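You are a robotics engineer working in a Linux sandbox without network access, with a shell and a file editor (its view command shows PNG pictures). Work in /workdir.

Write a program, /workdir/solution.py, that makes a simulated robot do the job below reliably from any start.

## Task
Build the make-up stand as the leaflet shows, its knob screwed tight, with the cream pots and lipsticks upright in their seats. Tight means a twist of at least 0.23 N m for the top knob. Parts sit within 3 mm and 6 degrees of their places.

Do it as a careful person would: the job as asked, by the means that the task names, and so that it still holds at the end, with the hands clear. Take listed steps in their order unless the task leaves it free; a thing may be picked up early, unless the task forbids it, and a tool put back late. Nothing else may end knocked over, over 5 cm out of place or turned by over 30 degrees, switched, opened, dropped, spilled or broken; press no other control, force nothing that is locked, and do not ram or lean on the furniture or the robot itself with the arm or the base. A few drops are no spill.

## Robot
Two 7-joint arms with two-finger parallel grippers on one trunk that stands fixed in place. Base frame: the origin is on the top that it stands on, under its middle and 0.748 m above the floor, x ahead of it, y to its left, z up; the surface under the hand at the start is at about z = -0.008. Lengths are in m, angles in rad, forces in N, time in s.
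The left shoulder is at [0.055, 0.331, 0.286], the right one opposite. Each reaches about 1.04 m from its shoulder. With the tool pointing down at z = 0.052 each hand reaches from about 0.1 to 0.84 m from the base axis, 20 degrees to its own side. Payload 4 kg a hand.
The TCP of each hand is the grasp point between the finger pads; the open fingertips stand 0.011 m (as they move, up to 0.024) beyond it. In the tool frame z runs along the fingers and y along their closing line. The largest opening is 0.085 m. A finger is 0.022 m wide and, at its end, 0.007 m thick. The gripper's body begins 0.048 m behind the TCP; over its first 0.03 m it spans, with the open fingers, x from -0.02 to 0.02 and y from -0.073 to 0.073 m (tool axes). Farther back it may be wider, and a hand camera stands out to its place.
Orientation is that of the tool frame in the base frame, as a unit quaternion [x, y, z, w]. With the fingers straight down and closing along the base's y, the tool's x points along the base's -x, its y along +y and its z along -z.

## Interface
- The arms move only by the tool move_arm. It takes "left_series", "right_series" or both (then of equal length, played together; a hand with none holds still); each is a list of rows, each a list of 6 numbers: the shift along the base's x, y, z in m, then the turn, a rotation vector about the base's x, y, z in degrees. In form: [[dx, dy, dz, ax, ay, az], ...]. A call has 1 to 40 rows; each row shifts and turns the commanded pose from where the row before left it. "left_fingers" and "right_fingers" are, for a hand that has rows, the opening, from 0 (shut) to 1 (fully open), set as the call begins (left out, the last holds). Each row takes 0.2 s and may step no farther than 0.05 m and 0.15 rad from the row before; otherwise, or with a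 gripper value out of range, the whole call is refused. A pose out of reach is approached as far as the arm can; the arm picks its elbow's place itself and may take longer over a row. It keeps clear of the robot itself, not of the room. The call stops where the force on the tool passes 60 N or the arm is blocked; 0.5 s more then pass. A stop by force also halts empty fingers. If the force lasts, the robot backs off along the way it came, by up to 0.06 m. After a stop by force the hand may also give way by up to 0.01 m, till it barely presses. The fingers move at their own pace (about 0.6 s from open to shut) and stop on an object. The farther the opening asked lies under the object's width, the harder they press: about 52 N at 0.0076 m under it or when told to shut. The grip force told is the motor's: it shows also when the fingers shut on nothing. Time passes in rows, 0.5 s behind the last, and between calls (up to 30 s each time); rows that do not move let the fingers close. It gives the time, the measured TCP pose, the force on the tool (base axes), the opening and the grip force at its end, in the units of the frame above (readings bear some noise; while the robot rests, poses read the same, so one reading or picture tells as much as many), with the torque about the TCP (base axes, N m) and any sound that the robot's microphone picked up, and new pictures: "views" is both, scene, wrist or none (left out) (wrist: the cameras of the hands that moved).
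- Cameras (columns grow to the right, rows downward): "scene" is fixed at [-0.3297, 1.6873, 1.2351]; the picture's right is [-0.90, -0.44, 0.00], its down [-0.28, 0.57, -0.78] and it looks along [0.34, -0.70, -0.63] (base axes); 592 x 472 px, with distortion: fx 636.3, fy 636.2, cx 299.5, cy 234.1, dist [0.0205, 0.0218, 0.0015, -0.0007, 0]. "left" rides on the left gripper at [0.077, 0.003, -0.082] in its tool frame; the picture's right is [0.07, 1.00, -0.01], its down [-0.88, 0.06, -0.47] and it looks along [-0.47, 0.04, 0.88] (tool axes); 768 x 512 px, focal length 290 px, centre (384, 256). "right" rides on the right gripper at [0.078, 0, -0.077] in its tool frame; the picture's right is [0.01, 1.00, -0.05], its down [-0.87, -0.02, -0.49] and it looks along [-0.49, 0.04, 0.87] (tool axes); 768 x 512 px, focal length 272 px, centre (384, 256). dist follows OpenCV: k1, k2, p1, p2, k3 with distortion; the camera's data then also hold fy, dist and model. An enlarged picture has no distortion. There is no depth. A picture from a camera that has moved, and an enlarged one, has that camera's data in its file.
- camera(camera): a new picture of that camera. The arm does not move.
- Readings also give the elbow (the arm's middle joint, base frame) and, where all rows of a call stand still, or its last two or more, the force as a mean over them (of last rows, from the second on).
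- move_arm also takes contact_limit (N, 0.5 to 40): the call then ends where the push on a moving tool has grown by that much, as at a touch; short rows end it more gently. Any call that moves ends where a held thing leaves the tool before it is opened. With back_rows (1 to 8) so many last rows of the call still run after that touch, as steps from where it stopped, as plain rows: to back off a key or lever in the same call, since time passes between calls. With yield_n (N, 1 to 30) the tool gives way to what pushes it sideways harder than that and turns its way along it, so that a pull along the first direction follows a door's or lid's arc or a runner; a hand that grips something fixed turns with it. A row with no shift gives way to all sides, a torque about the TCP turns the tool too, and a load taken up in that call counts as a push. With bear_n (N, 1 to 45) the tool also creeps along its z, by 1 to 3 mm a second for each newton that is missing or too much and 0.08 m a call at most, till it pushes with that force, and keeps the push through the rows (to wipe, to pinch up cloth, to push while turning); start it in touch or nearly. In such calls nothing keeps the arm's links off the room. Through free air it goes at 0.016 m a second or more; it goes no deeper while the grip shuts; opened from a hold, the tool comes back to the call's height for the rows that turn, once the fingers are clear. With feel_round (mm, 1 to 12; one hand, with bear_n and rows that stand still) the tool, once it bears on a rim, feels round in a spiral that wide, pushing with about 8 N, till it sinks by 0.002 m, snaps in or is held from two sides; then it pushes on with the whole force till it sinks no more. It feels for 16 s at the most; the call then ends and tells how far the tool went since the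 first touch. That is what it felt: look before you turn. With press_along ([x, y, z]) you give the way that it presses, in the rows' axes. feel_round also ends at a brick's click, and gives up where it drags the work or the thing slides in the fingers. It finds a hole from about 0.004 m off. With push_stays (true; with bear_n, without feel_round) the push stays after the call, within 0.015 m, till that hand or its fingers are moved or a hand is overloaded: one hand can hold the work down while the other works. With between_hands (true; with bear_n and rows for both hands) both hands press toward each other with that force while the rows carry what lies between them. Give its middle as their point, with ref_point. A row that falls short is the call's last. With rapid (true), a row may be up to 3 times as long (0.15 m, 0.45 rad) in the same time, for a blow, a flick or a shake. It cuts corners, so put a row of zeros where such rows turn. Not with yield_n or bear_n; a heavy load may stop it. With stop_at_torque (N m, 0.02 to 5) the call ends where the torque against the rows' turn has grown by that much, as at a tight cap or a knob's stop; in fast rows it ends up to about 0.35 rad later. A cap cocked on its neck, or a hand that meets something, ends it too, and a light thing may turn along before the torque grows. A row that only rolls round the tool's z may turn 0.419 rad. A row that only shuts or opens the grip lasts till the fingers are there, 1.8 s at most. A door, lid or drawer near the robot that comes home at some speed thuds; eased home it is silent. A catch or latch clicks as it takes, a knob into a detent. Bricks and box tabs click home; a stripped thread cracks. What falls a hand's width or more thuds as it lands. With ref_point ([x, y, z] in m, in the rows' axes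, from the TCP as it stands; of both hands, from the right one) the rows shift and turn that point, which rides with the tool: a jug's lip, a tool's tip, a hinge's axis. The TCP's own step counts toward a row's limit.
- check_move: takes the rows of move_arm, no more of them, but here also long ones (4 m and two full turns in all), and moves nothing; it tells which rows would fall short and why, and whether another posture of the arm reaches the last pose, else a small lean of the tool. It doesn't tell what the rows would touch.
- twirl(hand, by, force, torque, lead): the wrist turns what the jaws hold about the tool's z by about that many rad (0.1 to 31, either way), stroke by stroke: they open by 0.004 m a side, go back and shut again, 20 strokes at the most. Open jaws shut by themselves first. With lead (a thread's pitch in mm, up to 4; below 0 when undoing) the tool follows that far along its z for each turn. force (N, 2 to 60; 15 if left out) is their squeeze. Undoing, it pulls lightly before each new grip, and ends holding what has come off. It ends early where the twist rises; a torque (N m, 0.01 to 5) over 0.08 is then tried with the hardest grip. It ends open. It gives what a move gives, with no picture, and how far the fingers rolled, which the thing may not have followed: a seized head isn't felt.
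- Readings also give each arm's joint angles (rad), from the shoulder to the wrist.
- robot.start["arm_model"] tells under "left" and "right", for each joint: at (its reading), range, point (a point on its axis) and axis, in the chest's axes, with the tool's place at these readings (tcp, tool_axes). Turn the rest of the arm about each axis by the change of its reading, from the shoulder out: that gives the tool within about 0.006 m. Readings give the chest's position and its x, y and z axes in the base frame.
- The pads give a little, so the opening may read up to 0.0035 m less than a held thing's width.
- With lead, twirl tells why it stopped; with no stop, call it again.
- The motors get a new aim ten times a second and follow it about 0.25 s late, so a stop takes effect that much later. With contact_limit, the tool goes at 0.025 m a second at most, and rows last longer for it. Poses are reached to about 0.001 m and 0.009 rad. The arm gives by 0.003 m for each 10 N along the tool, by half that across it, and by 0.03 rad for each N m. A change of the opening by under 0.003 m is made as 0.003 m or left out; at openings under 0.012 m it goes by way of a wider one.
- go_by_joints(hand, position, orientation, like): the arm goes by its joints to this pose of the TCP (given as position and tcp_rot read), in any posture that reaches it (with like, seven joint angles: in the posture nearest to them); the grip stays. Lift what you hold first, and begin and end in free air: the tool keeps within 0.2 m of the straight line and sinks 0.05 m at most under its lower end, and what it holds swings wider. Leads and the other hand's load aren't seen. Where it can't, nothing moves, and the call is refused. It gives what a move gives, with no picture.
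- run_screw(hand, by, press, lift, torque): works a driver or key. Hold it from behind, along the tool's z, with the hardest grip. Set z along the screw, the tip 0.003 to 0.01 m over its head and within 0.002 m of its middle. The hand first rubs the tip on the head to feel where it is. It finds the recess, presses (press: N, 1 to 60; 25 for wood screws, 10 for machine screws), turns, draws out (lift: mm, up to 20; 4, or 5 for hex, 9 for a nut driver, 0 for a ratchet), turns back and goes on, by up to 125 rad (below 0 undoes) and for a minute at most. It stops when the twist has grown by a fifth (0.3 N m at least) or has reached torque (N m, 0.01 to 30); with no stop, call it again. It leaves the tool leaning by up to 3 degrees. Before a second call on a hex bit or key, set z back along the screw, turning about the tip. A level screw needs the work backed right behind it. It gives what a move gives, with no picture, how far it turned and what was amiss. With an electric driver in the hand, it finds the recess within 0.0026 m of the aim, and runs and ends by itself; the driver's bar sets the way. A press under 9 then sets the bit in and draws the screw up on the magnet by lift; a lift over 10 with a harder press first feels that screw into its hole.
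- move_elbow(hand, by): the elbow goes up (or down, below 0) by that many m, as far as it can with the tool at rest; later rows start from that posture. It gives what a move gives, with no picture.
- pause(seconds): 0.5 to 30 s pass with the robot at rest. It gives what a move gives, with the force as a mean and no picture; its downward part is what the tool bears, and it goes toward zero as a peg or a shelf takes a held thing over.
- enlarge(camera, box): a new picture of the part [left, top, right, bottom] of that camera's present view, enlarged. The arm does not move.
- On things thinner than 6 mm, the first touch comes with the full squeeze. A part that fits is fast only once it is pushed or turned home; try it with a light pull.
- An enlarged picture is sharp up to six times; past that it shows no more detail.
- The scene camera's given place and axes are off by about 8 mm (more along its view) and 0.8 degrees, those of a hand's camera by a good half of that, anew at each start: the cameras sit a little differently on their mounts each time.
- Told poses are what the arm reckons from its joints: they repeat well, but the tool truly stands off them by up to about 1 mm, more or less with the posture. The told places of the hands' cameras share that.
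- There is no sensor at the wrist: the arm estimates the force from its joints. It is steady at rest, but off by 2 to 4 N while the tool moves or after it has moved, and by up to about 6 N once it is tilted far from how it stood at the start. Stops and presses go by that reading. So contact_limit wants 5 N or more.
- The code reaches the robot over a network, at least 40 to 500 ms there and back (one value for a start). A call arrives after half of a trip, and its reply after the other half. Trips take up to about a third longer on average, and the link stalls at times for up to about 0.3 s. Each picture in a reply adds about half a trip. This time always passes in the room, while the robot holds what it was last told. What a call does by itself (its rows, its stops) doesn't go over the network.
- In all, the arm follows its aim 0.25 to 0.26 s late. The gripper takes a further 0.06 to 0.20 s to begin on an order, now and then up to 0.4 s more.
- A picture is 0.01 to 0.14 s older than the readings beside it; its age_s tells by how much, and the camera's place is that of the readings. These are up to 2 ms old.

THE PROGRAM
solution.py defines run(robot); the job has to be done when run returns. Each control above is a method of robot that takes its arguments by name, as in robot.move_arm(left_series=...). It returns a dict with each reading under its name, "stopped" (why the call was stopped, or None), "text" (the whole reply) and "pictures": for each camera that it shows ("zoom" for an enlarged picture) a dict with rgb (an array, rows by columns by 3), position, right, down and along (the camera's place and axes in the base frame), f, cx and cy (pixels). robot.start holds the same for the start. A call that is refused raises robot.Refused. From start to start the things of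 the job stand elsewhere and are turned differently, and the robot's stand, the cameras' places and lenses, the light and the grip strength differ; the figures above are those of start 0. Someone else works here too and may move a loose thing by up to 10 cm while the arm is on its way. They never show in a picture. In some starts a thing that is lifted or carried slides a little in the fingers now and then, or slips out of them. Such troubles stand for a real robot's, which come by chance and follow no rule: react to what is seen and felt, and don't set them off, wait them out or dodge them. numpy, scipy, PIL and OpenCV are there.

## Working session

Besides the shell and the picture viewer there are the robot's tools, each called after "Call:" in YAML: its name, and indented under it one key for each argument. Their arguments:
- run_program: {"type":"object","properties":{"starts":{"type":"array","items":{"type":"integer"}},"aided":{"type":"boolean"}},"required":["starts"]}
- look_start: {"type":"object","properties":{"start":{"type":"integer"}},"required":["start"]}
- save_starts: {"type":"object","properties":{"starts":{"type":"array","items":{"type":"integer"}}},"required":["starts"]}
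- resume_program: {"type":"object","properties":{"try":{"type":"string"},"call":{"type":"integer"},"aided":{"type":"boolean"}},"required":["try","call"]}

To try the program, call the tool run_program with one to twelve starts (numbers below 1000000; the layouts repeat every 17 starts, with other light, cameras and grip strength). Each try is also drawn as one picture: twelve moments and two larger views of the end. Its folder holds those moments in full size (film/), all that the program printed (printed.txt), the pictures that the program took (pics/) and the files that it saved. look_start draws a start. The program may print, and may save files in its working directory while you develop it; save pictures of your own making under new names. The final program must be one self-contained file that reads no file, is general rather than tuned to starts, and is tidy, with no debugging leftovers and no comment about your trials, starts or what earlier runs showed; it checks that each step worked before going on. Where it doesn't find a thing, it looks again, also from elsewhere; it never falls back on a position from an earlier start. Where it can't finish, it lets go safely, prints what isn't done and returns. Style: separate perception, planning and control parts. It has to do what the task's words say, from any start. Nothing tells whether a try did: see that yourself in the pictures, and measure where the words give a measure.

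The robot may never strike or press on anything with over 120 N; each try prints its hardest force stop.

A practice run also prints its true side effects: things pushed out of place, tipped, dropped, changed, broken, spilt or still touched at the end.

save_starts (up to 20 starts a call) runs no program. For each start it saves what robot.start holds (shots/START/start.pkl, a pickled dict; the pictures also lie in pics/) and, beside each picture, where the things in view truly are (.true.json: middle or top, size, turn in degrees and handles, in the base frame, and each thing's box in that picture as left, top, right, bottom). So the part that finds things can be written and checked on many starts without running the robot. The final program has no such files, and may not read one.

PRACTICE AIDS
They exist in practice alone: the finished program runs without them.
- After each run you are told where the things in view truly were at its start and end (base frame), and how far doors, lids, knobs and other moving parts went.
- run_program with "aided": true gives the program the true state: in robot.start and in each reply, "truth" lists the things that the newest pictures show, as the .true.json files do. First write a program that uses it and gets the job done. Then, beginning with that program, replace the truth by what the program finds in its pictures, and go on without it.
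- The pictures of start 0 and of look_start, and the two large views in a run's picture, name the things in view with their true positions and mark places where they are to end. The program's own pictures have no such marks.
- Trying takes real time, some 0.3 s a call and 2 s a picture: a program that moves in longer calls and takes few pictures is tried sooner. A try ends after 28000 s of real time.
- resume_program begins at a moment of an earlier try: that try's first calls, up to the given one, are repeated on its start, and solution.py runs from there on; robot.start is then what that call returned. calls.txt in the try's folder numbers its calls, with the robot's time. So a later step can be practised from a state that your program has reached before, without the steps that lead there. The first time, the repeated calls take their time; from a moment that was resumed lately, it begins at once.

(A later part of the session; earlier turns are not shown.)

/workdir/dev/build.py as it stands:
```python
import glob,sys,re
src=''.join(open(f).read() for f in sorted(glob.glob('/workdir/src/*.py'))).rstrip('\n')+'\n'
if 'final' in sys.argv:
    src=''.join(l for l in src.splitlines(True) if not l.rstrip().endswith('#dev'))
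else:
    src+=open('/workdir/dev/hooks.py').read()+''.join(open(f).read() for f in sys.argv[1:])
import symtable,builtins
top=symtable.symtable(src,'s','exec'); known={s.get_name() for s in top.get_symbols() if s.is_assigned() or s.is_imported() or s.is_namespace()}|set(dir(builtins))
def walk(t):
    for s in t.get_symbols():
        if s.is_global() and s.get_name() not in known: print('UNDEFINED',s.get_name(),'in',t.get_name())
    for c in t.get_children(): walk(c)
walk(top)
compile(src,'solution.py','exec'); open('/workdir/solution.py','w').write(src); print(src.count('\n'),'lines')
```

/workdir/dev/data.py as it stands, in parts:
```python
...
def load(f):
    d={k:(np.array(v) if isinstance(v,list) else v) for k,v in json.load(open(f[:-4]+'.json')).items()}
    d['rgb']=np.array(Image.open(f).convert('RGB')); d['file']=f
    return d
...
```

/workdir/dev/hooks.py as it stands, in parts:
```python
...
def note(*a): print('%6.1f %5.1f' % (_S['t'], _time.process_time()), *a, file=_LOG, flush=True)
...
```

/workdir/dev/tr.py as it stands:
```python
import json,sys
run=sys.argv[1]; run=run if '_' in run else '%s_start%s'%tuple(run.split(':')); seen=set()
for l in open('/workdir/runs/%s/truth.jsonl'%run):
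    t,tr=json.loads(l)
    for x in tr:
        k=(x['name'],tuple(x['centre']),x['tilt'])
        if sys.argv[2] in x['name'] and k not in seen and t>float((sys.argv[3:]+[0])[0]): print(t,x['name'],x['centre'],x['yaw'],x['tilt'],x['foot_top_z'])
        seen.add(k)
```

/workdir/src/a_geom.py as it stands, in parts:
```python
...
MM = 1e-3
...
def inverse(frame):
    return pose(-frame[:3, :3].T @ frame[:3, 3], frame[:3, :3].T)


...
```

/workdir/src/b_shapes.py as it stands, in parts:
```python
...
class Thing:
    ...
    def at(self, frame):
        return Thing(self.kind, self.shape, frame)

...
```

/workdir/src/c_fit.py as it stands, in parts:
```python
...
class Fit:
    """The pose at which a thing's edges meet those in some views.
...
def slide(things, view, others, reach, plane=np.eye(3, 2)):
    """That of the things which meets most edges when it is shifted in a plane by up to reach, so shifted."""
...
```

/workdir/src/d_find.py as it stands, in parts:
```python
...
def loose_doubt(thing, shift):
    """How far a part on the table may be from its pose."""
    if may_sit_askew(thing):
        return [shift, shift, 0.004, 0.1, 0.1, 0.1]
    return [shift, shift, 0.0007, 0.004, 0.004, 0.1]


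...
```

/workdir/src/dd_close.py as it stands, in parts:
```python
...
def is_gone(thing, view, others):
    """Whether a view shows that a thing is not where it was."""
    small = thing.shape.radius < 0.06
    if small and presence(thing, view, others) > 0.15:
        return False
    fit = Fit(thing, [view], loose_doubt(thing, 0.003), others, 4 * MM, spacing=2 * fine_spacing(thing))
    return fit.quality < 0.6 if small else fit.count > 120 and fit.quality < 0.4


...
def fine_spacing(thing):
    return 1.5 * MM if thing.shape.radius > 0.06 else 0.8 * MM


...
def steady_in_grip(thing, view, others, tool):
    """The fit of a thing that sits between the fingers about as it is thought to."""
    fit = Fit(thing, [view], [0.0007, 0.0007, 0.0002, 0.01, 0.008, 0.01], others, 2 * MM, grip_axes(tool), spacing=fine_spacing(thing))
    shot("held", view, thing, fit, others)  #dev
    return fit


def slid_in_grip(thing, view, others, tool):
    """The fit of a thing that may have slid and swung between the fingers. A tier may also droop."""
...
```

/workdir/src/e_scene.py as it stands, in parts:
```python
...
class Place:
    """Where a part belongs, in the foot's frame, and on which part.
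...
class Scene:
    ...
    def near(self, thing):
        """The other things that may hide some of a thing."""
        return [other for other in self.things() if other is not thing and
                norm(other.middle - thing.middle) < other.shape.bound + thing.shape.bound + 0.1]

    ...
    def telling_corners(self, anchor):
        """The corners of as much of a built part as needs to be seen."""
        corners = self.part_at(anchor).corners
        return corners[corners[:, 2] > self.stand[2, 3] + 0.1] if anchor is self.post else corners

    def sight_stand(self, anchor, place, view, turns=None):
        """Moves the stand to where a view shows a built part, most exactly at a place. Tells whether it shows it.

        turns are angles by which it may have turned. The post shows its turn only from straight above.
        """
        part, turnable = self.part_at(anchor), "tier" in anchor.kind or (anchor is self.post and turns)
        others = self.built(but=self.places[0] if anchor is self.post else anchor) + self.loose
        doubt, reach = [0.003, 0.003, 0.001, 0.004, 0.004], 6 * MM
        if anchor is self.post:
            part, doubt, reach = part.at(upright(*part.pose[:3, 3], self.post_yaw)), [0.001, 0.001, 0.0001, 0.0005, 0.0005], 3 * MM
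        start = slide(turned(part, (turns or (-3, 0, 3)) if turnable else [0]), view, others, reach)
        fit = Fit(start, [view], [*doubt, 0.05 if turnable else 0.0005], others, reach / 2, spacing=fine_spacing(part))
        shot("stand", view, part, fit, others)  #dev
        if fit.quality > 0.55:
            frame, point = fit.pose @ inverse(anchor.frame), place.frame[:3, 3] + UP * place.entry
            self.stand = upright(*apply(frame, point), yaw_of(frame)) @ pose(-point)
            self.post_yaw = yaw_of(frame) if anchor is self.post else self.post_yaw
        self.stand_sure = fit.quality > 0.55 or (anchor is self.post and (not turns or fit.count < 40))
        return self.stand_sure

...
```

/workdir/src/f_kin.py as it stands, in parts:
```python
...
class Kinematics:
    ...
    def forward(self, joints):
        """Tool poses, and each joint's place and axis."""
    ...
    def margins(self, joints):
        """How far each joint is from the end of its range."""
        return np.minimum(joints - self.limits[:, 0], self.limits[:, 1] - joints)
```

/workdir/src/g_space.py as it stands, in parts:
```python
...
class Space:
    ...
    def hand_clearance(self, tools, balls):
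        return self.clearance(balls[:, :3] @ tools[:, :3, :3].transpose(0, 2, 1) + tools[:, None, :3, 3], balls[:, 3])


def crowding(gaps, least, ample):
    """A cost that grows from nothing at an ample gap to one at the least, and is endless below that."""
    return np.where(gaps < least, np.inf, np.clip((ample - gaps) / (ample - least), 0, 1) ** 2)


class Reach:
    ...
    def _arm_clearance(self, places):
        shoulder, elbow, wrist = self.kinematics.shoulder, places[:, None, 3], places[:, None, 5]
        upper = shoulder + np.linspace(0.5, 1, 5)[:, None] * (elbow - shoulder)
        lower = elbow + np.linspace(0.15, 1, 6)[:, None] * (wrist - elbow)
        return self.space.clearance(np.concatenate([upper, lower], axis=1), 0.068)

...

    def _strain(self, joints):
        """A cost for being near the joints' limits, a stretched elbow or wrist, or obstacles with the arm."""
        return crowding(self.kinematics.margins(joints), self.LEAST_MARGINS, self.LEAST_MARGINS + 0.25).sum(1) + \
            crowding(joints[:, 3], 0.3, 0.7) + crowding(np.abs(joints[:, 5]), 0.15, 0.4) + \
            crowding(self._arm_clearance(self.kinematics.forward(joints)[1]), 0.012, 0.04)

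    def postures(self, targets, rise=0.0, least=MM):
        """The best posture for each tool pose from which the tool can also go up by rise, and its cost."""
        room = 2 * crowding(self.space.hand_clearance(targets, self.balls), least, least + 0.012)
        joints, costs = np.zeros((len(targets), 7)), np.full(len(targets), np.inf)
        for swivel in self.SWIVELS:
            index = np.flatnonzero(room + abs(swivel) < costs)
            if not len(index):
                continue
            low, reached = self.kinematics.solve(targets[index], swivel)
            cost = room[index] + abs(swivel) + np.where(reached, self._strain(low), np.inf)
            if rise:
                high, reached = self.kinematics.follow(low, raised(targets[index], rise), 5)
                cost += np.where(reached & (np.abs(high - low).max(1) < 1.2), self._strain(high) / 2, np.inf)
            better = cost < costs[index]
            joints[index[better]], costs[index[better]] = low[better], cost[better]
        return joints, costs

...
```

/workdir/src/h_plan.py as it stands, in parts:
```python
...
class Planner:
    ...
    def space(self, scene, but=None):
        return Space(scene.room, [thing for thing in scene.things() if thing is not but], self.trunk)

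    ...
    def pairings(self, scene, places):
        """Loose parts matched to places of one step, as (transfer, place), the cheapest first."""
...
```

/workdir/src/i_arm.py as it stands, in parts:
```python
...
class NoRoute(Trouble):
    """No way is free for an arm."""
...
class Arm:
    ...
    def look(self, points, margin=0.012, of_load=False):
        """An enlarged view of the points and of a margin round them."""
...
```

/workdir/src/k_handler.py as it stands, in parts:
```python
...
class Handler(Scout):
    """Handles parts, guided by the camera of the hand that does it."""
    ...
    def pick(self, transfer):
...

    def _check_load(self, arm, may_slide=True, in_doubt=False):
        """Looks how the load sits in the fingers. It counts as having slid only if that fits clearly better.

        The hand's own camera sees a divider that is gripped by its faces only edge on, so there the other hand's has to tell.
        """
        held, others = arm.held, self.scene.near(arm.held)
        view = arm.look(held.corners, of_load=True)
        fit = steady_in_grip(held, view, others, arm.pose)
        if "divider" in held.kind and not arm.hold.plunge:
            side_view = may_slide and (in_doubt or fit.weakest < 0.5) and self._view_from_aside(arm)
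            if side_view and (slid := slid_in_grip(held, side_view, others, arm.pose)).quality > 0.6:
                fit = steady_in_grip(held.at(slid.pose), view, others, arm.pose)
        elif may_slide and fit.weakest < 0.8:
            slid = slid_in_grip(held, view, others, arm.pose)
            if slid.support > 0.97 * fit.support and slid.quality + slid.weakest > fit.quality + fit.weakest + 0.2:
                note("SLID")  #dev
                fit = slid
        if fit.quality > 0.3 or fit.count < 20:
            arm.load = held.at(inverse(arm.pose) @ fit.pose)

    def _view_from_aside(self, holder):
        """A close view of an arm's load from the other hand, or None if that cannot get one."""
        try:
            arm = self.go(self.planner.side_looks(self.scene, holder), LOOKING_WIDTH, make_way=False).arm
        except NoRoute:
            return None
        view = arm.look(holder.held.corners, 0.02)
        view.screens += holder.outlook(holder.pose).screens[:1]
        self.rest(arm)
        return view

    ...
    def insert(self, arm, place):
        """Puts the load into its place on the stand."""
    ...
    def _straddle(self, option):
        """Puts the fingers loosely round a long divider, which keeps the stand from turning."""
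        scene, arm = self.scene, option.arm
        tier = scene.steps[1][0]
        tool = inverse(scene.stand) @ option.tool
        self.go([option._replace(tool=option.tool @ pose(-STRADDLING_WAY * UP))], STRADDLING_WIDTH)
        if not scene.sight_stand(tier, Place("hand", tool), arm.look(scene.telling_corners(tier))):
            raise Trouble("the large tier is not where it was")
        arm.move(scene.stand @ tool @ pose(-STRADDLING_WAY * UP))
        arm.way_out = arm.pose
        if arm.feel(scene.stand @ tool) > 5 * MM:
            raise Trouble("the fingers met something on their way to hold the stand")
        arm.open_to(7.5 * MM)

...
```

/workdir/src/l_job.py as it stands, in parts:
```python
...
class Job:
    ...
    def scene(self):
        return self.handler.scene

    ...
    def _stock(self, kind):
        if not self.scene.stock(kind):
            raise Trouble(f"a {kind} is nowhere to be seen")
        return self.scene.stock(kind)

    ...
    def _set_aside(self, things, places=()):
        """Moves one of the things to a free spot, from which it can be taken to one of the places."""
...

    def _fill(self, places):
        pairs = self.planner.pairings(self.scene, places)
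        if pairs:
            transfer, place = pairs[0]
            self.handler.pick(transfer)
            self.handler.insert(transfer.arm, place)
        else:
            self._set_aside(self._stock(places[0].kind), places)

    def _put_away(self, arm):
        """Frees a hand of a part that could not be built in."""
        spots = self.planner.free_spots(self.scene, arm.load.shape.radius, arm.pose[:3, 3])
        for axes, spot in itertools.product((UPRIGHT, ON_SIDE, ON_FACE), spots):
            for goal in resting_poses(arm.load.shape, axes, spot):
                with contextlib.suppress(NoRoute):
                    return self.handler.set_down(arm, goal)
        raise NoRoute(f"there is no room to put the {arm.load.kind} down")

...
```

```bash
cd /workdir && cat > /tmp/e.py <<'E'
import sys; sys.path.insert(0,'/workdir/dev'); from ed import sub
sub('dd_close',
("""    fit = Fit(thing, [view], loose_doubt(thing, 0.003), others, 4 * MM, spacing=2 * fine_spacing(thing))
    return fit.quality < 0.6 if small else fit.count > 120 and fit.quality < 0.4
""",
"""    fits = (Fit(slide([thing], view, others, reach), [view], loose_doubt(thing, 0.003), others, 3 * MM, spacing=2 * fine_spacing(thing))
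            for reach in (MM, 6 * MM))
    return all(fit.quality < 0.6 if small else fit.count > 120 and fit.quality < 0.4 for fit in fits)
"""))
sub('e_scene',
("def sight_stand(self, anchor, place, view, turns=None):","def sight_stand(self, anchor, place, view, turns=None, least=0.55):"),
("        if fit.quality > 0.55:\n","        if fit.quality > least:\n"),
("self.stand_sure = fit.quality > 0.55 or","self.stand_sure = fit.quality > least or"))
sub('k_handler',
("""Place("hand", tool), arm.look(scene.telling_corners(tier))):""","""Place("hand", tool), arm.look(scene.telling_corners(tier)), least=0.35):"""),
(("    def _check_load(", "    def _view_from_aside("),
'''    def _check_load(self, arm, may_slide=True, in_doubt=False):
        """Looks how the load sits in the fingers. It counts as having slid only if that fits clearly better.

        Where that is in doubt, the other hand's camera has to tell: the hand's own sees a divider only edge on, for one.
        """
        held, others = arm.held, self.scene.near(arm.held)
        view = arm.look(held.corners, of_load=True)
        fit = steady_in_grip(held, view, others, arm.pose)
        if "divider" in held.kind and not arm.hold.plunge:
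            in_doubt |= fit.weakest < 0.5
        elif may_slide and fit.weakest < 0.8:
            slid = slid_in_grip(held, view, others, arm.pose)
            if slid.support > 0.97 * fit.support and slid.quality + slid.weakest > fit.quality + fit.weakest + 0.2:
                in_doubt |= slid.quality * slid.count < 1.1 * fit.quality * fit.count
                note("SLID", in_doubt)  #dev
                fit = slid
        if may_slide and in_doubt and held.shape.radius < 0.06 and (side_view := self._view_from_aside(arm)):
            slid = slid_in_grip(held, side_view, others, arm.pose)
            fit = steady_in_grip(held.at(slid.pose), view, others, arm.pose) if slid.quality > 0.6 else fit
        if fit.quality > 0.3 or fit.count < 20:
            arm.load = held.at(inverse(arm.pose) @ fit.pose)

'''))
sub('g_space',
(("    def _strain(", "    def postures("),
'''    def _strain(self, joints, slack=0.0):
        """A cost for being near the joints' limits, a stretched elbow or wrist, or obstacles with the arm."""
        return crowding(self.kinematics.margins(joints) + slack, self.LEAST_MARGINS, self.LEAST_MARGINS + 0.25).sum(1) + \\
            crowding(joints[:, 3] + slack, 0.3, 0.7) + crowding(np.abs(joints[:, 5]) + slack, 0.15, 0.4) + \\
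            crowding(self._arm_clearance(self.kinematics.forward(joints)[1]) + slack / 10, 0.012, 0.04)

'''),
("""        room = 2 * crowding(self.space.hand_clearance(targets, self.balls), least, least + 0.012)
""","""        room, slack = 2 * crowding(self.space.hand_clearance(targets, self.balls), least, least + 0.012), 10 * max(MM - least, 0)
"""),
("np.where(reached, self._strain(low), np.inf)","np.where(reached, self._strain(low, slack), np.inf)"),
("self._strain(high) / 2","self._strain(high, slack) / 2"))
sub('l_job',
(("    def _fill(", "    def _put_away("),
'''    def _fill(self, places):
        pairs = self.planner.pairings(self.scene, places)
        if not pairs:
            return self._set_aside(self._stock(places[0].kind), places)
        transfer, planned = pairs[0]
        self.handler.pick(transfer)
        for place in sorted(places, key=lambda place: place is not planned):
            with contextlib.suppress(NoRoute):
                return self.handler.insert(transfer.arm, place)
        raise NoRoute(f"there is no way to the place of the {planned.kind}")

'''))
E
python /tmp/e.py && grep -n "radius" src/b_shapes.py | head; cat dev/x_job.py; cat dev/x_drop.py
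```

```text
83:        self.radius = norm(self.corners[:, :2]).max()
106:def tier_shape(u, radius, rim_top, seat_at, seat_bore, seat_top):
108:    inside, slot_half, guide = radius - TIER_WALL, 2.47, 2.85
111:    tubes = [Solid(radius * u, 0, rim_top * u, bore=inside * u),
121:    shape = Shape("white", 4, [], [*tubes, *guides, Solid(radius * u, 0, TIER_FLOOR * u)],
256:def packed(low, high, radius):
257:    """Balls, as rows of x, y, z and radius, that cover a box."""
259:    inset = np.minimum(0.8 * radius, (high - low) / 2)
260:    rows = [np.linspace(a, b, math.ceil((b - a) / (1.2 * radius) - 1e-6) + 1) for a, b in zip(low + inset, high - inset)]
261:    return np.array([(*centre, radius) for centre in itertools.product(*rows)])
import json as _json
def _spy(robot):
    cam = robot.camera; out = open('truth.jsonl', 'w')
    class R:
        def __getattr__(s, k): return getattr(robot, k)
        def camera(s, camera):
            r = cam(camera=camera)
            if r.get('truth'): print(_json.dumps([_S['t'], r['truth']]), file=out, flush=True)
            return r
    return R()
def _final(robot, j):
    h = j.handler
    with contextlib.suppress(Trouble):
        top = apply(h.scene.stand, UP * 0.1)
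        for arm in h.arms:
            h.go(h.planner.looks(h.planner.space(h.scene), top, [50, 40], [0.3], [arm]), LOOKING_WIDTH)
            arm.wide_view(); v = arm.look(np.vstack([t.corners for t in h.scene.built()]))
            cv2.imwrite('final_%s.jpg' % arm.name, v.rgb[..., ::-1])
def run(robot):
    Job.PATIENCE = globals().get('MOST', 20)
    robot = _spy(robot); j = Job(robot)
    try: j.run()
    except Exception as e: note('CRASH', __import__('traceback').format_exc()); print('CRASH', repr(e)[:100])
    finally: keep('end', j.handler); print('t %.0f cpu %.0f rss %d' % (_S['t'], _time.process_time(), __import__('resource').getrusage(0).ru_maxrss>>10)); note('END', j.finished)
    if j.finished: _final(robot, j)
_rng = np.random.default_rng(); _todo = Counter(DROPS); _just = [False]
_travel0, _insert0 = Arm.travel, Handler.insert
def _insert(self, arm, place):
    _S['drop'] = _todo[place.kind] > 0 and not _just[0]
    _just[0] = False
    _insert0(self, arm, place)
def _travel(self, route):
    if self.load and _S.get('drop'):
        _S['drop'] = False; _just[0] = True; _todo[self.load.kind] -= 1; f = _rng.uniform(-.15, 1.1)
        if f > 0:
            self.move(self.kinematics.forward(np.array(route[:1]))[0][0]); self.swing(route[0] + min(f, 1) ** 2 * (route[1] - route[0]))
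        note('DROPPING', self.load.kind, self.held.middle)
        self._rows([np.r_[_rng.normal(0, .01, 2), 0, _rng.normal(0, .04, 2), 0]] * 3, self.width + .02)
    _travel0(self, route)
Arm.travel, Handler.insert = _travel, _insert
_adv0 = Job._advance
def _adv(self):
    if self.scene and len(self.scene.filled) >= STOP: self.finished = True
    else: _adv0(self)
Job._advance = _adv
```

```bash
cd /workdir && cat > dev/x_doubt.py <<'E'
_cl0 = Handler._check_load; _rg = np.random.default_rng()
def _cl(self, arm, may_slide=True, in_doubt=None):
    if in_doubt is False and 'divider' not in arm.load.kind and _rg.random() < (0.8 if arm.load.kind in ('knob', 'sleeve') else 0.4):
        in_doubt = True; note('FORCED DOUBT')
    _cl0(self, arm, may_slide, bool(in_doubt))
Handler._check_load = _cl
E
python dev/build.py dev/x_job.py dev/x_doubt.py
```

```text
2816 lines
```

Call:
run_program:
  starts: [42,43,44,45,46,47,48]
  aided: true

```text
start 42: the program ran to its end; ended at 1317 s after 860 calls; force stops 0; side effects: none; picture: runs/034_start42/film.png
truly, at the start (base frame, m): stand foot middle [0.412, 0.388, 0.073], turned 119.0 degrees; large tier middle [0.527, 0.75, 0.008], turned -86.0 degrees; small tier middle [0.454, 0.146, 0.008], turned -120.0 degrees; square sleeve middle [0.358, 0.521, 0.029], turned 101.0 degrees; long divider middle [0.279, 0.837, 0.018], turned 33.0 degrees; long divider middle [0.297, 0.808, 0.018], turned 33.0 degrees; long divider middle [0.316, 0.78, 0.018], turned 33.0 degrees; long divider middle [0.334, 0.751, 0.018], turned 33.0 degrees; short divider middle [0.175, 0.226, 0.014], turned 27.0 degrees; short divider middle [0.19, 0.196, 0.014], turned 27.0 degrees; short divider middle [0.206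, 0.165, 0.014], turned 27.0 degrees; short divider middle [0.221, 0.135, 0.014], turned 27.0 degrees; cream pot middle [0.183, 0.527, 0.012], turned -38.0 degrees; lipstick middle [0.154, 0.409, 0.028], turned 19.0 degrees; cream pot middle [0.261, 0.322, 0.012], turned -106.0 degrees; lipstick middle [0.21, 0.477, 0.028], turned -4.0 degrees
truly, at the end (base frame, m): large tier middle [0.405, 0.32, 0.025], turned 173.0 degrees; small tier middle [0.405, 0.32, 0.124], turned -98.0 degrees; square sleeve middle [0.405, 0.32, 0.075], turned 83.0 degrees; long divider middle [0.458, 0.314, 0.034], turned 173.0 degrees; long divider middle [0.399, 0.268, 0.034], turned -97.0 degrees; long divider middle [0.354, 0.326, 0.034], turned -7.0 degrees; long divider middle [0.411, 0.373, 0.034], turned 83.0 degrees; short divider middle [0.445, 0.315, 0.13], turned 173.0 degrees; short divider middle [0.366, 0.325, 0.13], turned 172.0 degrees; short divider middle [0.41, 0.36, 0.13], turned 82.0 degrees; short divider middle [0.4, 0.28, 0.13], turned -98.0 degrees; cream pot middle [0.439, 0.276, 0.032], turned 179.0 degrees; lipstick middle [0.432, 0.284, 0.148], turned -43.0 degrees; cream pot middle [0.361, 0.286, 0.032], turned -130.0 degrees; lipstick middle [0.37, 0.293, 0.148], turned 1.0 degrees; cream pot middle [0.448, 0.355, 0.032], turned -96.0 degrees
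t 1303 cpu 147 rss 428

start 43: the program ran to its end; ended at 1349 s after 806 calls; force stops 0; side effects: none; picture: runs/034_start43/film.png
truly, at the start (base frame, m): stand foot middle [0.33, 0.121, 0.068], turned -58.0 degrees; large tier middle [0.477, 0.322, 0.004], turned -96.0 degrees; small tier middle [0.369, -0.307, 0.004], turned -66.0 degrees; square sleeve middle [0.136, -0.216, 0.025], turned 114.0 degrees; long divider middle [0.219, -0.236, 0.015], turned -7.0 degrees; long divider middle [0.207, -0.269, 0.015], turned 174.0 degrees; long divider middle [0.323, 0.315, 0.015], turned 2.0 degrees; long divider middle [0.199, -0.335, 0.015], turned -7.0 degrees; short divider middle [0.311, 0.382, 0.011], turned 1.0 degrees; short divider middle [0.322, 0.349, 0.011], turned -179.0 degrees; short divider middle [0.209, -0.303, 0.011], turned -8.0 degrees; short divider middle [0.324, 0.281, 0.011], turned 1.0 degrees; cream pot middle [0.135, -0.124, 0.008], turned -33.0 degrees; lipstick middle [0.267, -0.079, 0.024], turned 69.0 degrees; cream pot middle [0.415, -0.082, 0.008], turned -11.0 degrees; lipstick middle [0.191, 0.176, 0.024], turned -2.0 degrees
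truly, at the end (base frame, m): large tier middle [0.331, 0.119, 0.021], turned -152.0 degrees; small tier middle [0.331, 0.12, 0.12], turned 28.0 degrees; square sleeve middle [0.331, 0.12, 0.07], turned -152.0 degrees; long divider middle [0.307, 0.165, 0.03], turned 118.0 degrees; long divider middle [0.376, 0.144, 0.03], turned -152.0 degrees; long divider middle [0.285, 0.094, 0.03], turned -152.0 degrees; long divider middle [0.356, 0.074, 0.03], turned -62.0 degrees; short divider middle [0.296, 0.101, 0.125], turned -152.0 degrees; short divider middle [0.367, 0.139, 0.125], turned -152.0 degrees; short divider middle [0.35, 0.084, 0.125], turned -62.0 degrees; short divider middle [0.313, 0.155, 0.125], turned -62.0 degrees; cream pot middle [0.348, 0.172, 0.029], turned -8.0 degrees; lipstick middle [0.319, 0.078, 0.143], turned 85.0 degrees; cream pot middle [0.384, 0.104, 0.029], turned 45.0 degrees; lipstick middle [0.344, 0.162, 0.143], turned 11.0 degrees; cream pot middle [0.279, 0.135, 0.029], turned 40.0 degrees
Trying again: the short divider slipped out of the fingers.
t 1335 cpu 110 rss 358

start 44: the program ran to its end; ended at 1233 s after 678 calls; force stops 0; side effects: none; picture: runs/034_start44/film.png
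truly, at the start (base frame, m): stand foot middle [0.292, 0.115, 0.074], turned -75.0 degrees; large tier middle [0.55, 0.442, 0.008], turned -96.0 degrees; small tier middle [0.427, -0.161, 0.008], turned 117.0 degrees; square sleeve middle [0.117, 0.26, 0.03], turned 179.0 degrees; long divider middle [0.378, 0.451, 0.019], turned -6.0 degrees; long divider middle [0.375, 0.416, 0.019], turned -6.0 degrees; long divider middle [0.137, -0.172, 0.019], turned 147.0 degrees; long divider middle [0.156, -0.142, 0.019], turned -33.0 degrees; short divider middle [0.193, -0.084, 0.015], turned -33.0 degrees; short divider middle [0.18, -0.116, 0.015], turned -34.0 degrees; short divider middle [0.367, 0.347, 0.015], turned -6.0 degrees; short divider middle [0.371, 0.382, 0.015], turned 174.0 degrees; cream pot middle [0.099, 0.141, 0.012], turned 8.0 degrees; lipstick middle [0.443, 0.2, 0.029], turned -1.0 degrees; cream pot middle [0.23, 0.504, 0.012], turned -144.0 degrees; lipstick middle [0.455, 0.101, 0.029], turned 25.0 degrees
truly, at the end (base frame, m): stand foot middle [0.292, 0.115, 0.074], turned -75.0 degrees; large tier middle [0.292, 0.114, 0.026], turned -73.0 degrees; small tier middle [0.292, 0.114, 0.127], turned -164.0 degrees; square sleeve middle [0.292, 0.115, 0.076], turned 105.0 degrees; long divider middle [0.276, 0.165, 0.035], turned -73.0 degrees; long divider middle [0.241, 0.099, 0.035], turned -163.0 degrees; long divider middle [0.343, 0.13, 0.035], turned -163.0 degrees; long divider middle [0.308, 0.063, 0.035], turned 107.0 degrees; short divider middle [0.253, 0.103, 0.133], turned 16.0 degrees; short divider middle [0.303, 0.075, 0.133], turned -74.0 degrees; short divider middle [0.46, 0.389, 0.022], turned -135.0 degrees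; short divider middle [0.331, 0.126, 0.133], turned -164.0 degrees; cream pot middle [0.243, 0.141, 0.033], turned -30.0 degrees; lipstick middle [0.443, 0.2, 0.029], turned -1.0 degrees; cream pot middle [0.318, 0.165, 0.033], turned -92.0 degrees; lipstick middle [0.455, 0.101, 0.029], turned 25.0 degrees
Trying again: the short divider slipped out of the fingers.
Trying again: the short divider slipped out of the fingers.
Trying again: a knob is no longer where it was.
Trying again: a knob is no longer where it was.
Trying again: a knob is no longer where it was.
Trying again: a knob is no longer where it was.
Trying again: the short divider needs another grip than it seemed to.
Not done: 1 x short divider, 1 x knob, 4 x lipstick, tightening the knob
t 1233 cpu 129 rss 366

start 45: the program ran to its end; ended at 1455 s after 818 calls; force stops 0; side effects: none; picture: runs/034_start45/film.png
truly, at the start (base frame, m): stand foot middle [0.289, -0.036, 0.073], turned -117.0 degrees; large tier middle [0.476, 0.206, 0.007], turned -91.0 degrees; small tier middle [0.547, -0.404, 0.007], turned 80.0 degrees; square sleeve middle [0.324, -0.163, 0.029], turned 176.0 degrees; long divider middle [0.272, -0.342, 0.017], turned -5.0 degrees; long divider middle [0.281, -0.308, 0.017], turned 177.0 degrees; long divider middle [0.311, 0.194, 0.017], turned -5.0 degrees; long divider middle [0.325, 0.263, 0.017], turned -3.0 degrees; short divider middle [0.281, -0.238, 0.014], turned -5.0 degrees; short divider middle [0.278, -0.273, 0.014], turned -5.0 degrees; short divider middle [0.314, 0.228, 0.014], turned 175.0 degrees; short divider middle [0.308, 0.159, 0.014], turned -5.0 degrees; cream pot middle [0.099, 0.131, 0.011], turned 155.0 degrees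; lipstick middle [0.387, -0.159, 0.027], turned -124.0 degrees; cream pot middle [0.424, 0.058, 0.011], turned -46.0 degrees; lipstick middle [0.356, -0.289, 0.027], turned -143.0 degrees
truly, at the end (base frame, m): large tier middle [0.288, -0.035, 0.024], turned -120.0 degrees; small tier middle [0.288, -0.035, 0.126], turned 149.0 degrees; square sleeve middle [0.288, -0.035, 0.075], turned 150.0 degrees; long divider middle [0.335, -0.061, 0.034], turned -30.0 degrees; long divider middle [0.241, -0.008, 0.034], turned -30.0 degrees; long divider middle [0.261, -0.082, 0.034], turned -120.0 degrees; long divider middle [0.314, 0.012, 0.034], turned 60.0 degrees; short divider middle [0.309, 0.0, 0.131], turned 59.0 degrees; short divider middle [0.267, -0.07, 0.131], turned 59.0 degrees; short divider middle [0.252, -0.014, 0.131], turned 149.0 degrees; short divider middle [0.324, -0.056, 0.131], turned -31.0 degrees; cream pot middle [0.274, 0.02, 0.032], turned -84.0 degrees; lipstick middle [0.245, -0.046, 0.15], turned -84.0 degrees; cream pot middle [0.233, -0.049, 0.032], turned -66.0 degrees; lipstick middle [0.332, -0.024, 0.15], turned -96.0 degrees; cream pot middle [0.342, -0.02, 0.032], turned 107.0 degrees
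Trying again: the pot is no longer where it was.
Trying again: the small tier slipped out of the fingers.
t 1439 cpu 140 rss 380

start 46: the program ran to its end; ended at 1157 s after 797 calls; force stops 0; side effects: none; picture: runs/034_start46/film.png
truly, at the start (base frame, m): stand foot middle [0.24, -0.009, 0.087], turned 99.0 degrees; large tier middle [0.525, 0.292, 0.016], turned -88.0 degrees; small tier middle [0.454, -0.286, 0.016], turned -120.0 degrees; square sleeve middle [0.371, -0.076, 0.039], turned 123.0 degrees; long divider middle [0.282, 0.324, 0.027], turned 18.0 degrees; long divider middle [0.294, 0.288, 0.027], turned 18.0 degrees; long divider middle [0.306, 0.252, 0.027], turned 18.0 degrees; long divider middle [0.325, 0.22, 0.027], turned 18.0 degrees; short divider middle [0.264, -0.199, 0.023], turned 26.0 degrees; short divider middle [0.28, -0.233, 0.023], turned 26.0 degrees; short divider middle [0.297, -0.267, 0.023], turned 26.0 degrees; short divider middle [0.323, -0.295, 0.023], turned 25.0 degrees; cream pot middle [0.497, 0.021, 0.02], turned 124.0 degrees; lipstick middle [0.129, -0.185, 0.038], turned 34.0 degrees; cream pot middle [0.214, 0.417, 0.02], turned -114.0 degrees; lipstick middle [0.169, -0.302, 0.038], turned -135.0 degrees
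truly, at the end (base frame, m): stand foot middle [0.26, 0.001, 0.087], turned 135.0 degrees; large tier middle [0.26, 0.0, 0.034], turned -135.0 degrees; small tier middle [0.26, 0.0, 0.144], turned -135.0 degrees; square sleeve middle [0.26, 0.0, 0.089], turned 135.0 degrees; long divider middle [0.302, 0.041, 0.045], turned 45.0 degrees; long divider middle [0.22, 0.041, 0.045], turned -45.0 degrees; long divider middle [0.219, -0.041, 0.045], turned -136.0 degrees; long divider middle [0.301, -0.042, 0.045], turned -45.0 degrees; short divider middle [0.293, 0.032, 0.151], turned 45.0 degrees; short divider middle [0.228, -0.032, 0.151], turned 44.0 degrees; short divider middle [0.229, 0.032, 0.151], turned -45.0 degrees; short divider middle [0.292, -0.031, 0.151], turned -45.0 degrees; cream pot middle [0.26, -0.061, 0.043], turned 173.0 degrees; lipstick middle [0.26, 0.049, 0.171], turned 88.0 degrees; cream pot middle [0.321, 0.0, 0.043], turned -43.0 degrees; lipstick middle [0.261, -0.049, 0.171], turned -120.0 degrees
t 1144 cpu 113 rss 371

start 47: the program ran to its end; ended at 1395 s after 839 calls; force stops 0; side effects: none; picture: runs/034_start47/film.png
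truly, at the start (base frame, m): stand foot middle [0.358, -0.029, 0.082], turned 15.0 degrees; large tier middle [0.456, 0.356, 0.009], turned -83.0 degrees; small tier middle [0.387, -0.25, 0.009], turned -74.0 degrees; square sleeve middle [0.501, -0.096, 0.033], turned 119.0 degrees; long divider middle [0.211, 0.426, 0.02], turned -5.0 degrees; long divider middle [0.207, 0.388, 0.02], turned -5.0 degrees; long divider middle [0.204, 0.349, 0.02], turned -5.0 degrees; long divider middle [0.201, 0.311, 0.02], turned -5.0 degrees; short divider middle [0.211, -0.116, 0.016], turned 6.0 degrees; short divider middle [0.215, -0.154, 0.016], turned 6.0 degrees; short divider middle [0.216, -0.194, 0.016], turned 6.0 degrees; short divider middle [0.223, -0.231, 0.016], turned 6.0 degrees; cream pot middle [0.321, 0.175, 0.013], turned 58.0 degrees; lipstick middle [0.201, 0.023, 0.031], turned -28.0 degrees; cream pot middle [0.218, 0.231, 0.013], turned 106.0 degrees; lipstick middle [0.212, 0.065, 0.031], turned -76.0 degrees
truly, at the end (base frame, m): large tier middle [0.325, -0.002, 0.028], turned -92.0 degrees; small tier middle [0.326, -0.002, 0.141], turned -3.0 degrees; square sleeve middle [0.326, -0.002, 0.084], turned 177.0 degrees; long divider middle [0.327, 0.057, 0.039], turned 88.0 degrees; long divider middle [0.323, -0.062, 0.039], turned -92.0 degrees; long divider middle [0.265, 0.0, 0.039], turned 178.0 degrees; long divider middle [0.385, -0.005, 0.039], turned -2.0 degrees; short divider middle [0.371, -0.004, 0.147], turned -3.0 degrees; short divider middle [0.328, 0.044, 0.147], turned 87.0 degrees; short divider middle [0.281, 0.001, 0.147], turned -3.0 degrees; short divider middle [0.324, -0.047, 0.147], turned 87.0 degrees; cream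 pot middle [0.371, 0.04, 0.037], turned 52.0 degrees; lipstick middle [0.289, -0.036, 0.168], turned -39.0 degrees; cream pot middle [0.368, -0.049, 0.037], turned 56.0 degrees; lipstick middle [0.364, 0.033, 0.168], turned -28.0 degrees; cream pot middle [0.283, 0.044, 0.037], turned 92.0 degrees
Trying again: the lipstick does not sit well.
t 1381 cpu 120 rss 362

start 48: the program ran to its end; ended at 1868 s after 993 calls; force stops 0; side effects: none; picture: runs/034_start48/film.png
truly, at the start (base frame, m): stand foot middle [0.256, -0.138, 0.075], turned 168.0 degrees; large tier middle [0.497, -0.494, 0.012], turned -97.0 degrees; small tier middle [0.481, 0.148, 0.012], turned -175.0 degrees; square sleeve middle [0.223, -0.256, 0.033], turned -137.0 degrees; long divider middle [0.213, 0.204, 0.022], turned 33.0 degrees; long divider middle [0.224, 0.172, 0.022], turned 32.0 degrees; long divider middle [0.249, 0.148, 0.022], turned 33.0 degrees; long divider middle [0.268, 0.121, 0.022], turned 33.0 degrees; short divider middle [0.303, -0.357, 0.019], turned 12.0 degrees; short divider middle [0.31, -0.389, 0.019], turned 12.0 degrees; short divider middle [0.316, -0.422, 0.019], turned 12.0 degrees; short divider middle [0.323, -0.454, 0.019], turned 12.0 degrees; cream pot middle [0.386, -0.181, 0.016], turned 66.0 degrees; lipstick middle [0.458, -0.274, 0.032], turned 11.0 degrees; cream pot middle [0.172, -0.402, 0.016], turned -89.0 degrees; cream pot middle [0.394, -0.013, 0.016], turned -26.0 degrees
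truly, at the end (base frame, m): large tier middle [0.254, -0.137, 0.029], turned -105.0 degrees; small tier middle [0.255, -0.137, 0.126], turned 165.0 degrees; square sleeve middle [0.255, -0.137, 0.077], turned -105.0 degrees; long divider middle [0.267, -0.088, 0.038], turned -105.0 degrees; long divider middle [0.303, -0.151, 0.038], turned -15.0 degrees; long divider middle [0.205, -0.124, 0.038], turned 164.0 degrees; long divider middle [0.241, -0.187, 0.038], turned -105.0 degrees; short divider middle [0.246, -0.175, 0.131], turned -105.0 degrees; short divider middle [0.293, -0.147, 0.131], turned -15.0 degrees; short divider middle [0.265, -0.099, 0.131], turned 75.0 degrees; short divider middle [0.218, -0.127, 0.131], turned -15.0 degrees; cream pot middle [0.207, -0.165, 0.036], turned 87.0 degrees; lipstick middle [0.277, -0.174, 0.149], turned 21.0 degrees; cream pot middle [0.228, -0.091, 0.036], turned 88.0 degrees; lipstick middle [0.232, -0.1, 0.149], turned -136.0 degrees; cream pot middle [0.282, -0.184, 0.036], turned -29.0 degrees
Trying again: the pot did not stay in its place.
Trying again: the pot is no longer where it was.
Trying again: the short divider slipped out of the fingers.
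t 1850 cpu 240 rss 424
```

```bash
cd /workdir && grep -h -A7 "FORCED DOUBT" runs/034_start4[2-8]/log.txt | grep -E "slid|held|DOWN|FORCED" | sed 's/np.float64//g' | cut -c1-110 | head -90
```

```text
 495.2 104.2 FORCED DOUBT
 495.2 104.3 FIT 055 held pot q 1.00 w 1.00 n 248 [ 0.2 -0.8  0.4 -0.1  0.3  0. ]
 619.2 110.0 FORCED DOUBT
 619.2 110.1 FIT 075 held pot q 0.99 w 0.99 n 251 [ 0.1 -0.1  0.6 -0.2 -0.2 -0. ]
 665.8 113.0 FORCED DOUBT
 665.8 113.0 FIT 083 held sleeve q 0.88 w 0.84 n 206 [ 0.2 -0.4  0.3 -0.1 -0.3 -0. ]
 680.9 113.4 FIT 084 slid sleeve q 0.98 w 0.92 n 181 [ 0.7  0.3 -0.4  0.3 -0.4  0.2]
 680.9 113.4 FIT 085 held sleeve q 0.87 w 0.84 n 204 [-0.4 -0.9  0.5 -0.2  0.1 -0.1]
 905.9 129.6 FORCED DOUBT
 905.9 129.7 FIT 126 held knob q 0.88 w 0.79 n 143 [-1.   0.4 -0.   0.1 -0.3  0. ]
 905.9 130.0 FIT 127 slid knob q 0.90 w 0.85 n 143 [-1.   0.4  0.   0.9 -0.9 -0. ]
 918.1 130.6 FIT 128 slid knob q 0.92 w 0.85 n 132 [-0.7 -0.3  0.6 -0.9  0.9  0. ]
1221.6 142.8 FORCED DOUBT
1221.6 142.9 FIT 155 held lipstick q 0.98 w 0.96 n 230 [-0.   0.1  0.6  0.5 -0.   0. ]
 669.9  74.1 FORCED DOUBT
 669.9  74.2 FIT 087 held small tier q 0.55 w 0.38 n 783 [-0.8  0.1 -0.4  0.2  0.4  1.7]
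 669.9  74.8 FIT 088 slid small tier q 0.85 w 0.81 n 789 [-0.6 -0.5 -0.9 -0.4  0.6  2.7]
1190.6  99.8 FORCED DOUBT
1190.6  99.9 FIT 137 held lipstick q 0.90 w 0.84 n 199 [ 1.1 -0.8 -0.2 -0.6  0.2 -0. ]
1198.9 100.6 FIT 138 slid lipstick q 0.97 w 0.95 n 147 [ 0.8  0.8 -1.8  0.1 -0.2  0. ]
1198.9 100.7 FIT 139 held lipstick q 0.92 w 0.89 n 201 [-0.4 -2.2  0.2 -0.1 -0.4 -0. ]
1228.2 103.1 FORCED DOUBT
1228.2 103.2 FIT 145 held lipstick q 0.90 w 0.84 n 201 [-0.3  0.1  0.2  0.1  0.   0. ]
1312.3 108.1 FORCED DOUBT
1312.3 108.2 FIT 160 held lipstick q 0.93 w 0.85 n 222 [-0.  -0.8 -0.1 -0.1  0.4  0. ]
1320.8 108.9 FIT 161 slid lipstick q 0.94 w 0.82 n 168 [ 0.6 -0.1 -0.6  0.1 -0.   0. ]
1320.8 109.0 FIT 162 held lipstick q 0.93 w 0.86 n 222 [-0.9 -0.6  0.3 -0.3  0.2  0. ]
 508.3  60.2 FORCED DOUBT
 508.3  60.3 FIT 052 held pot q 0.91 w 0.78 n 257 [ 0.8  0.7  1.1  0.2 -0.1 -0.1]
 508.3  60.7 FIT 053 slid pot q 1.00 w 0.99 n 251 [ 0.6  0.3  1.3  0.1 -0.1 -0. ]
 516.6  61.2 FIT 054 slid pot q 0.94 w 0.71 n 171 [ 0.5  0.7  1.8 -0.  -0.   0. ]
 516.6  61.3 FIT 055 held pot q 0.98 w 0.97 n 251 [ 0.1 -0.5 -0.4  0.  -0.   0. ]
 599.4  64.7 FORCED DOUBT
 599.4  64.8 FIT 067 held pot q 0.95 w 0.92 n 243 [-0.5 -0.6 -0.2 -0.1  0.1  0. ]
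 611.2  65.5 FIT 068 slid pot q 0.91 w 0.69 n 216 [ 0.1  0.8  1.   0.2 -0.3 -0. ]
 611.2  65.6 FIT 069 held pot q 0.97 w 0.93 n 243 [-0.5 -1.1 -1.1 -0.2  0.3  0. ]
 695.5  69.2 FORCED DOUBT
 695.5  69.3 FIT 081 held sleeve q 1.00 w 1.00 n 120 [-0.3  0.1  0.1 -0.  -0.1 -0. ]
 704.6  69.8 FIT 082 slid sleeve q 0.98 w 0.92 n 220 [-0.9 -0.8 -0.9 -0.2  0.3  0. ]
 704.6  69.8 FIT 083 held sleeve q 0.94 w 0.81 n 120 [ 0.2  0.6  0.2 -0.3  0.  -0.1]
 486.6  70.8 FORCED DOUBT
 486.6  70.9 FIT 053 held pot q 0.98 w 0.91 n 275 [-1.1 -0.  -0.6 -0.1  0.5 -0.1]
 494.6  71.5 FIT 054 slid pot q 0.96 w 0.76 n 180 [ 0.8  0.2 -0.2 -0.1  0.2 -0. ]
 494.6  71.5 FIT 055 held pot q 0.98 w 0.91 n 277 [-1.9 -0.2 -0.4  0.   0.3 -0.1]
 580.7  75.1 FORCED DOUBT
 580.7  75.2 FIT 067 held pot q 1.00 w 1.00 n 242 [-0.6 -1.7 -0.5 -0.5 -0.2 -0. ]
 588.2  75.7 FIT 068 slid pot q 0.95 w 0.62 n 180 [ 0.1 -0.7  0.6 -0.5 -0.2  0. ]
 588.2  75.7 FIT 069 held pot q 1.00 w 1.00 n 242 [-0.8 -0.9 -1.   0.   0.  -0. ]
 755.0 100.1 FORCED DOUBT
 755.0 100.2 FIT 083 held sleeve q 0.79 w 0.72 n 190 [-1.1  0.6  0.  -0.2 -0.6  0.1]
 755.0 100.5 FIT 084 slid sleeve q 0.60 w 0.31 n 245 [-2.3 -4.   6.2  3.3 -1.5 -0.1]
 766.1 101.0 FIT 085 slid sleeve q 0.85 w 0.50 n 225 [-0.2  0.5  1.2  0.4  0.  -0.1]
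 766.1 101.0 FIT 086 held sleeve q 0.77 w 0.72 n 207 [-1.  -0.3 -0.3 -0.3 -0.7 -0.4]
 854.1 109.8 FORCED DOUBT
 854.1 110.0 FIT 097 held small tier q 0.92 w 0.89 n 882 [ 0.3 -0.2 -1.2  0.2 -0.4 -0. ]
1058.0 123.2 FORCED DOUBT
1058.0 123.3 FIT 128 held knob q 0.84 w 0.73 n 153 [-0.2  0.1 -0.1 -0.1 -0.  -0. ]
1058.0 123.6 FIT 129 slid knob q 0.84 w 0.74 n 154 [-0.2  0.1 -0.1 -0.3  0.3 -0. ]
1068.5 124.1 FIT 130 slid knob q 0.93 w 0.83 n 123 [ 0.7  0.7  0.6  0.8 -0.7 -0. ]
1068.5 124.2 FIT 131 held knob q 0.80 w 0.63 n 155 [-0.8 -0.4 -0.3 -0.6  0.  -0. ]
1415.2 138.4 FORCED DOUBT
1415.2 138.5 FIT 162 held lipstick q 0.89 w 0.82 n 204 [ 0.2 -0.2 -0.1 -0.2  0.2 -0. ]
1423.9 139.2 FIT 163 slid lipstick q 0.89 w 0.82 n 183 [ 1.5 -0.5  0.5 -0.   0.3  0. ]
1423.9 139.3 FIT 164 held lipstick q 0.91 w 0.86 n 204 [-0.8  0.2 -0.1  0.   0.5  0. ]
 273.4  60.8 FORCED DOUBT
 273.4  61.0 FIT 029 held large tier q 0.72 w 0.59 n 835 [-0.6  0.1 -1.1  0.6  0.5 -0.7]
 273.4  61.5 FIT 030 slid large tier q 0.73 w 0.58 n 835 [-0.5  0.1 -1.1  0.6  0.5 -0.7]
 591.3  78.8 FORCED DOUBT
 591.3  78.9 FIT 086 held sleeve q 0.84 w 0.77 n 208 [-0.3 -0.  -0.  -0.   0.1  0.1]
 591.3  79.1 FIT 087 slid sleeve q 0.84 w 0.77 n 207 [-0.4  0.  -0.1 -0.   0.1  0. ]
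 600.3  79.6 FIT 088 slid sleeve q 0.91 w 0.73 n 236 [-0.2  1.3 -0.6  0.5 -0.2  0.1]
 600.3  79.6 FIT 089 held sleeve q 0.82 w 0.77 n 205 [-0.3 -1.2  0.1 -0.7  0.3  0.1]
 635.5  81.5 FORCED DOUBT
 635.5  81.6 FIT 096 held small tier q 0.93 w 0.87 n 945 [-0.3  0.1 -0.5  0.6 -0.4 -0.5]
1035.9 103.2 FORCED DOUBT
1035.9 103.4 FIT 150 held lipstick q 0.86 w 0.83 n 216 [ 0.8  0.2  0.1 -0.4  0.6 -0. ]
1042.7 104.0 FIT 151 slid lipstick q 0.85 w 0.75 n 174 [-0.1  0.1  0.8  0.1  0.7 -0. ]
1042.7 104.1 FIT 152 held lipstick q 0.89 w 0.85 n 215 [ 0.5  0.1  0.  -0.6 -0.5  0. ]
1065.7 106.2 FORCED DOUBT
1065.7 106.3 FIT 158 held lipstick q 0.89 w 0.81 n 215 [ 0.   0.4  0.2 -0.8 -0.3  0. ]
1073.3 107.1 FIT 159 slid lipstick q 0.87 w 0.80 n 245 [ 0.   0.   1.2  0.1 -0.2 -0. ]
1073.3 107.1 FIT 160 held lipstick q 0.91 w 0.83 n 215 [-0.2 -0.1 -0.  -0.6 -0.3  0. ]
1098.5 109.1 FORCED DOUBT
1098.5 109.2 FIT 166 held lipstick q 0.90 w 0.82 n 243 [ 0.1  0.3  0.2  0.3 -0.2  0. ]
1106.2 109.9 FIT 167 slid lipstick q 0.80 w 0.72 n 244 [ 0.   0.2  1.   0.2 -0.1 -0. ]
1106.2 110.0 FIT 168 held lipstick q 0.87 w 0.77 n 243 [-0.5  0.3 -0.3 -0.  -0.4  0. ]
 721.5  84.7 FORCED DOUBT
 721.5  84.7 FIT 090 held sleeve q 0.94 w 0.90 n 261 [ 0.7 -0.4 -0.1  0.3 -0.2  0. ]
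 781.4  87.3 FORCED DOUBT
 781.4  87.5 FIT 100 held small tier q 0.84 w 0.80 n 820 [-0.1  0.2 -1.4  0.6  0.3  0. ]
```

```bash
cd /workdir && grep -n TROUBLE runs/034_start4[478]/log.txt | cut -c1-150; python dev/tr.py 034:44 short | head -20
```

```text
runs/034_start44/log.txt:490: 791.9  75.2 TROUBLE the short divider slipped out of the fingers
runs/034_start44/log.txt:582: 937.2  86.6 TROUBLE the short divider slipped out of the fingers
runs/034_start44/log.txt:630:1010.4  95.0 TROUBLE a knob is no longer where it was
runs/034_start44/log.txt:647:1048.6 102.6 TROUBLE a knob is no longer where it was
runs/034_start44/log.txt:664:1087.0 110.6 TROUBLE a knob is no longer where it was
runs/034_start44/log.txt:681:1124.7 118.0 TROUBLE a knob is no longer where it was
runs/034_start44/log.txt:699:1161.2 124.0 TROUBLE the short divider needs another grip than it seemed to
runs/034_start47/log.txt:833:1245.7 109.5 TROUBLE the lipstick does not sit well
runs/034_start48/log.txt:345: 571.5  73.5 TROUBLE the pot did not stay in its place
runs/034_start48/log.txt:458: 804.5 136.7 TROUBLE the pot is no longer where it was
runs/034_start48/log.txt:591:1070.3 189.5 TROUBLE the short divider slipped out of the fingers
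3.7 short divider [0.193, -0.084, 0.015] -33.0 0 [-0.001, 0.032]
3.7 short divider [0.18, -0.116, 0.015] -34.0 0 [-0.001, 0.032]
3.7 short divider [0.367, 0.347, 0.015] -6.0 0 [-0.001, 0.032]
3.7 short divider [0.371, 0.382, 0.015] 174.0 0 [-0.001, 0.032]
798.2 short divider [0.304, 0.387, -0.004] 14.0 90 [-0.006, -0.002]
798.2 short divider [0.372, 0.383, 0.015] 174.0 9 [-0.002, 0.031]
872.2 short divider [0.194, -0.083, 0.015] -33.0 0 [-0.001, 0.032]
872.2 short divider [0.303, 0.075, 0.133] -75.0 0 [0.116, 0.149]
923.2 short divider [0.302, 0.075, 0.133] -75.0 0 [0.116, 0.149]
923.2 short divider [0.331, 0.125, 0.133] -165.0 0 [0.116, 0.149]
944.5 short divider [0.194, -0.082, 0.015] -33.0 10 [-0.001, 0.032]
1010.4 short divider [0.253, 0.103, 0.133] 16.0 0 [0.116, 0.149]
1010.4 short divider [0.331, 0.126, 0.133] -164.0 0 [0.116, 0.149]
```

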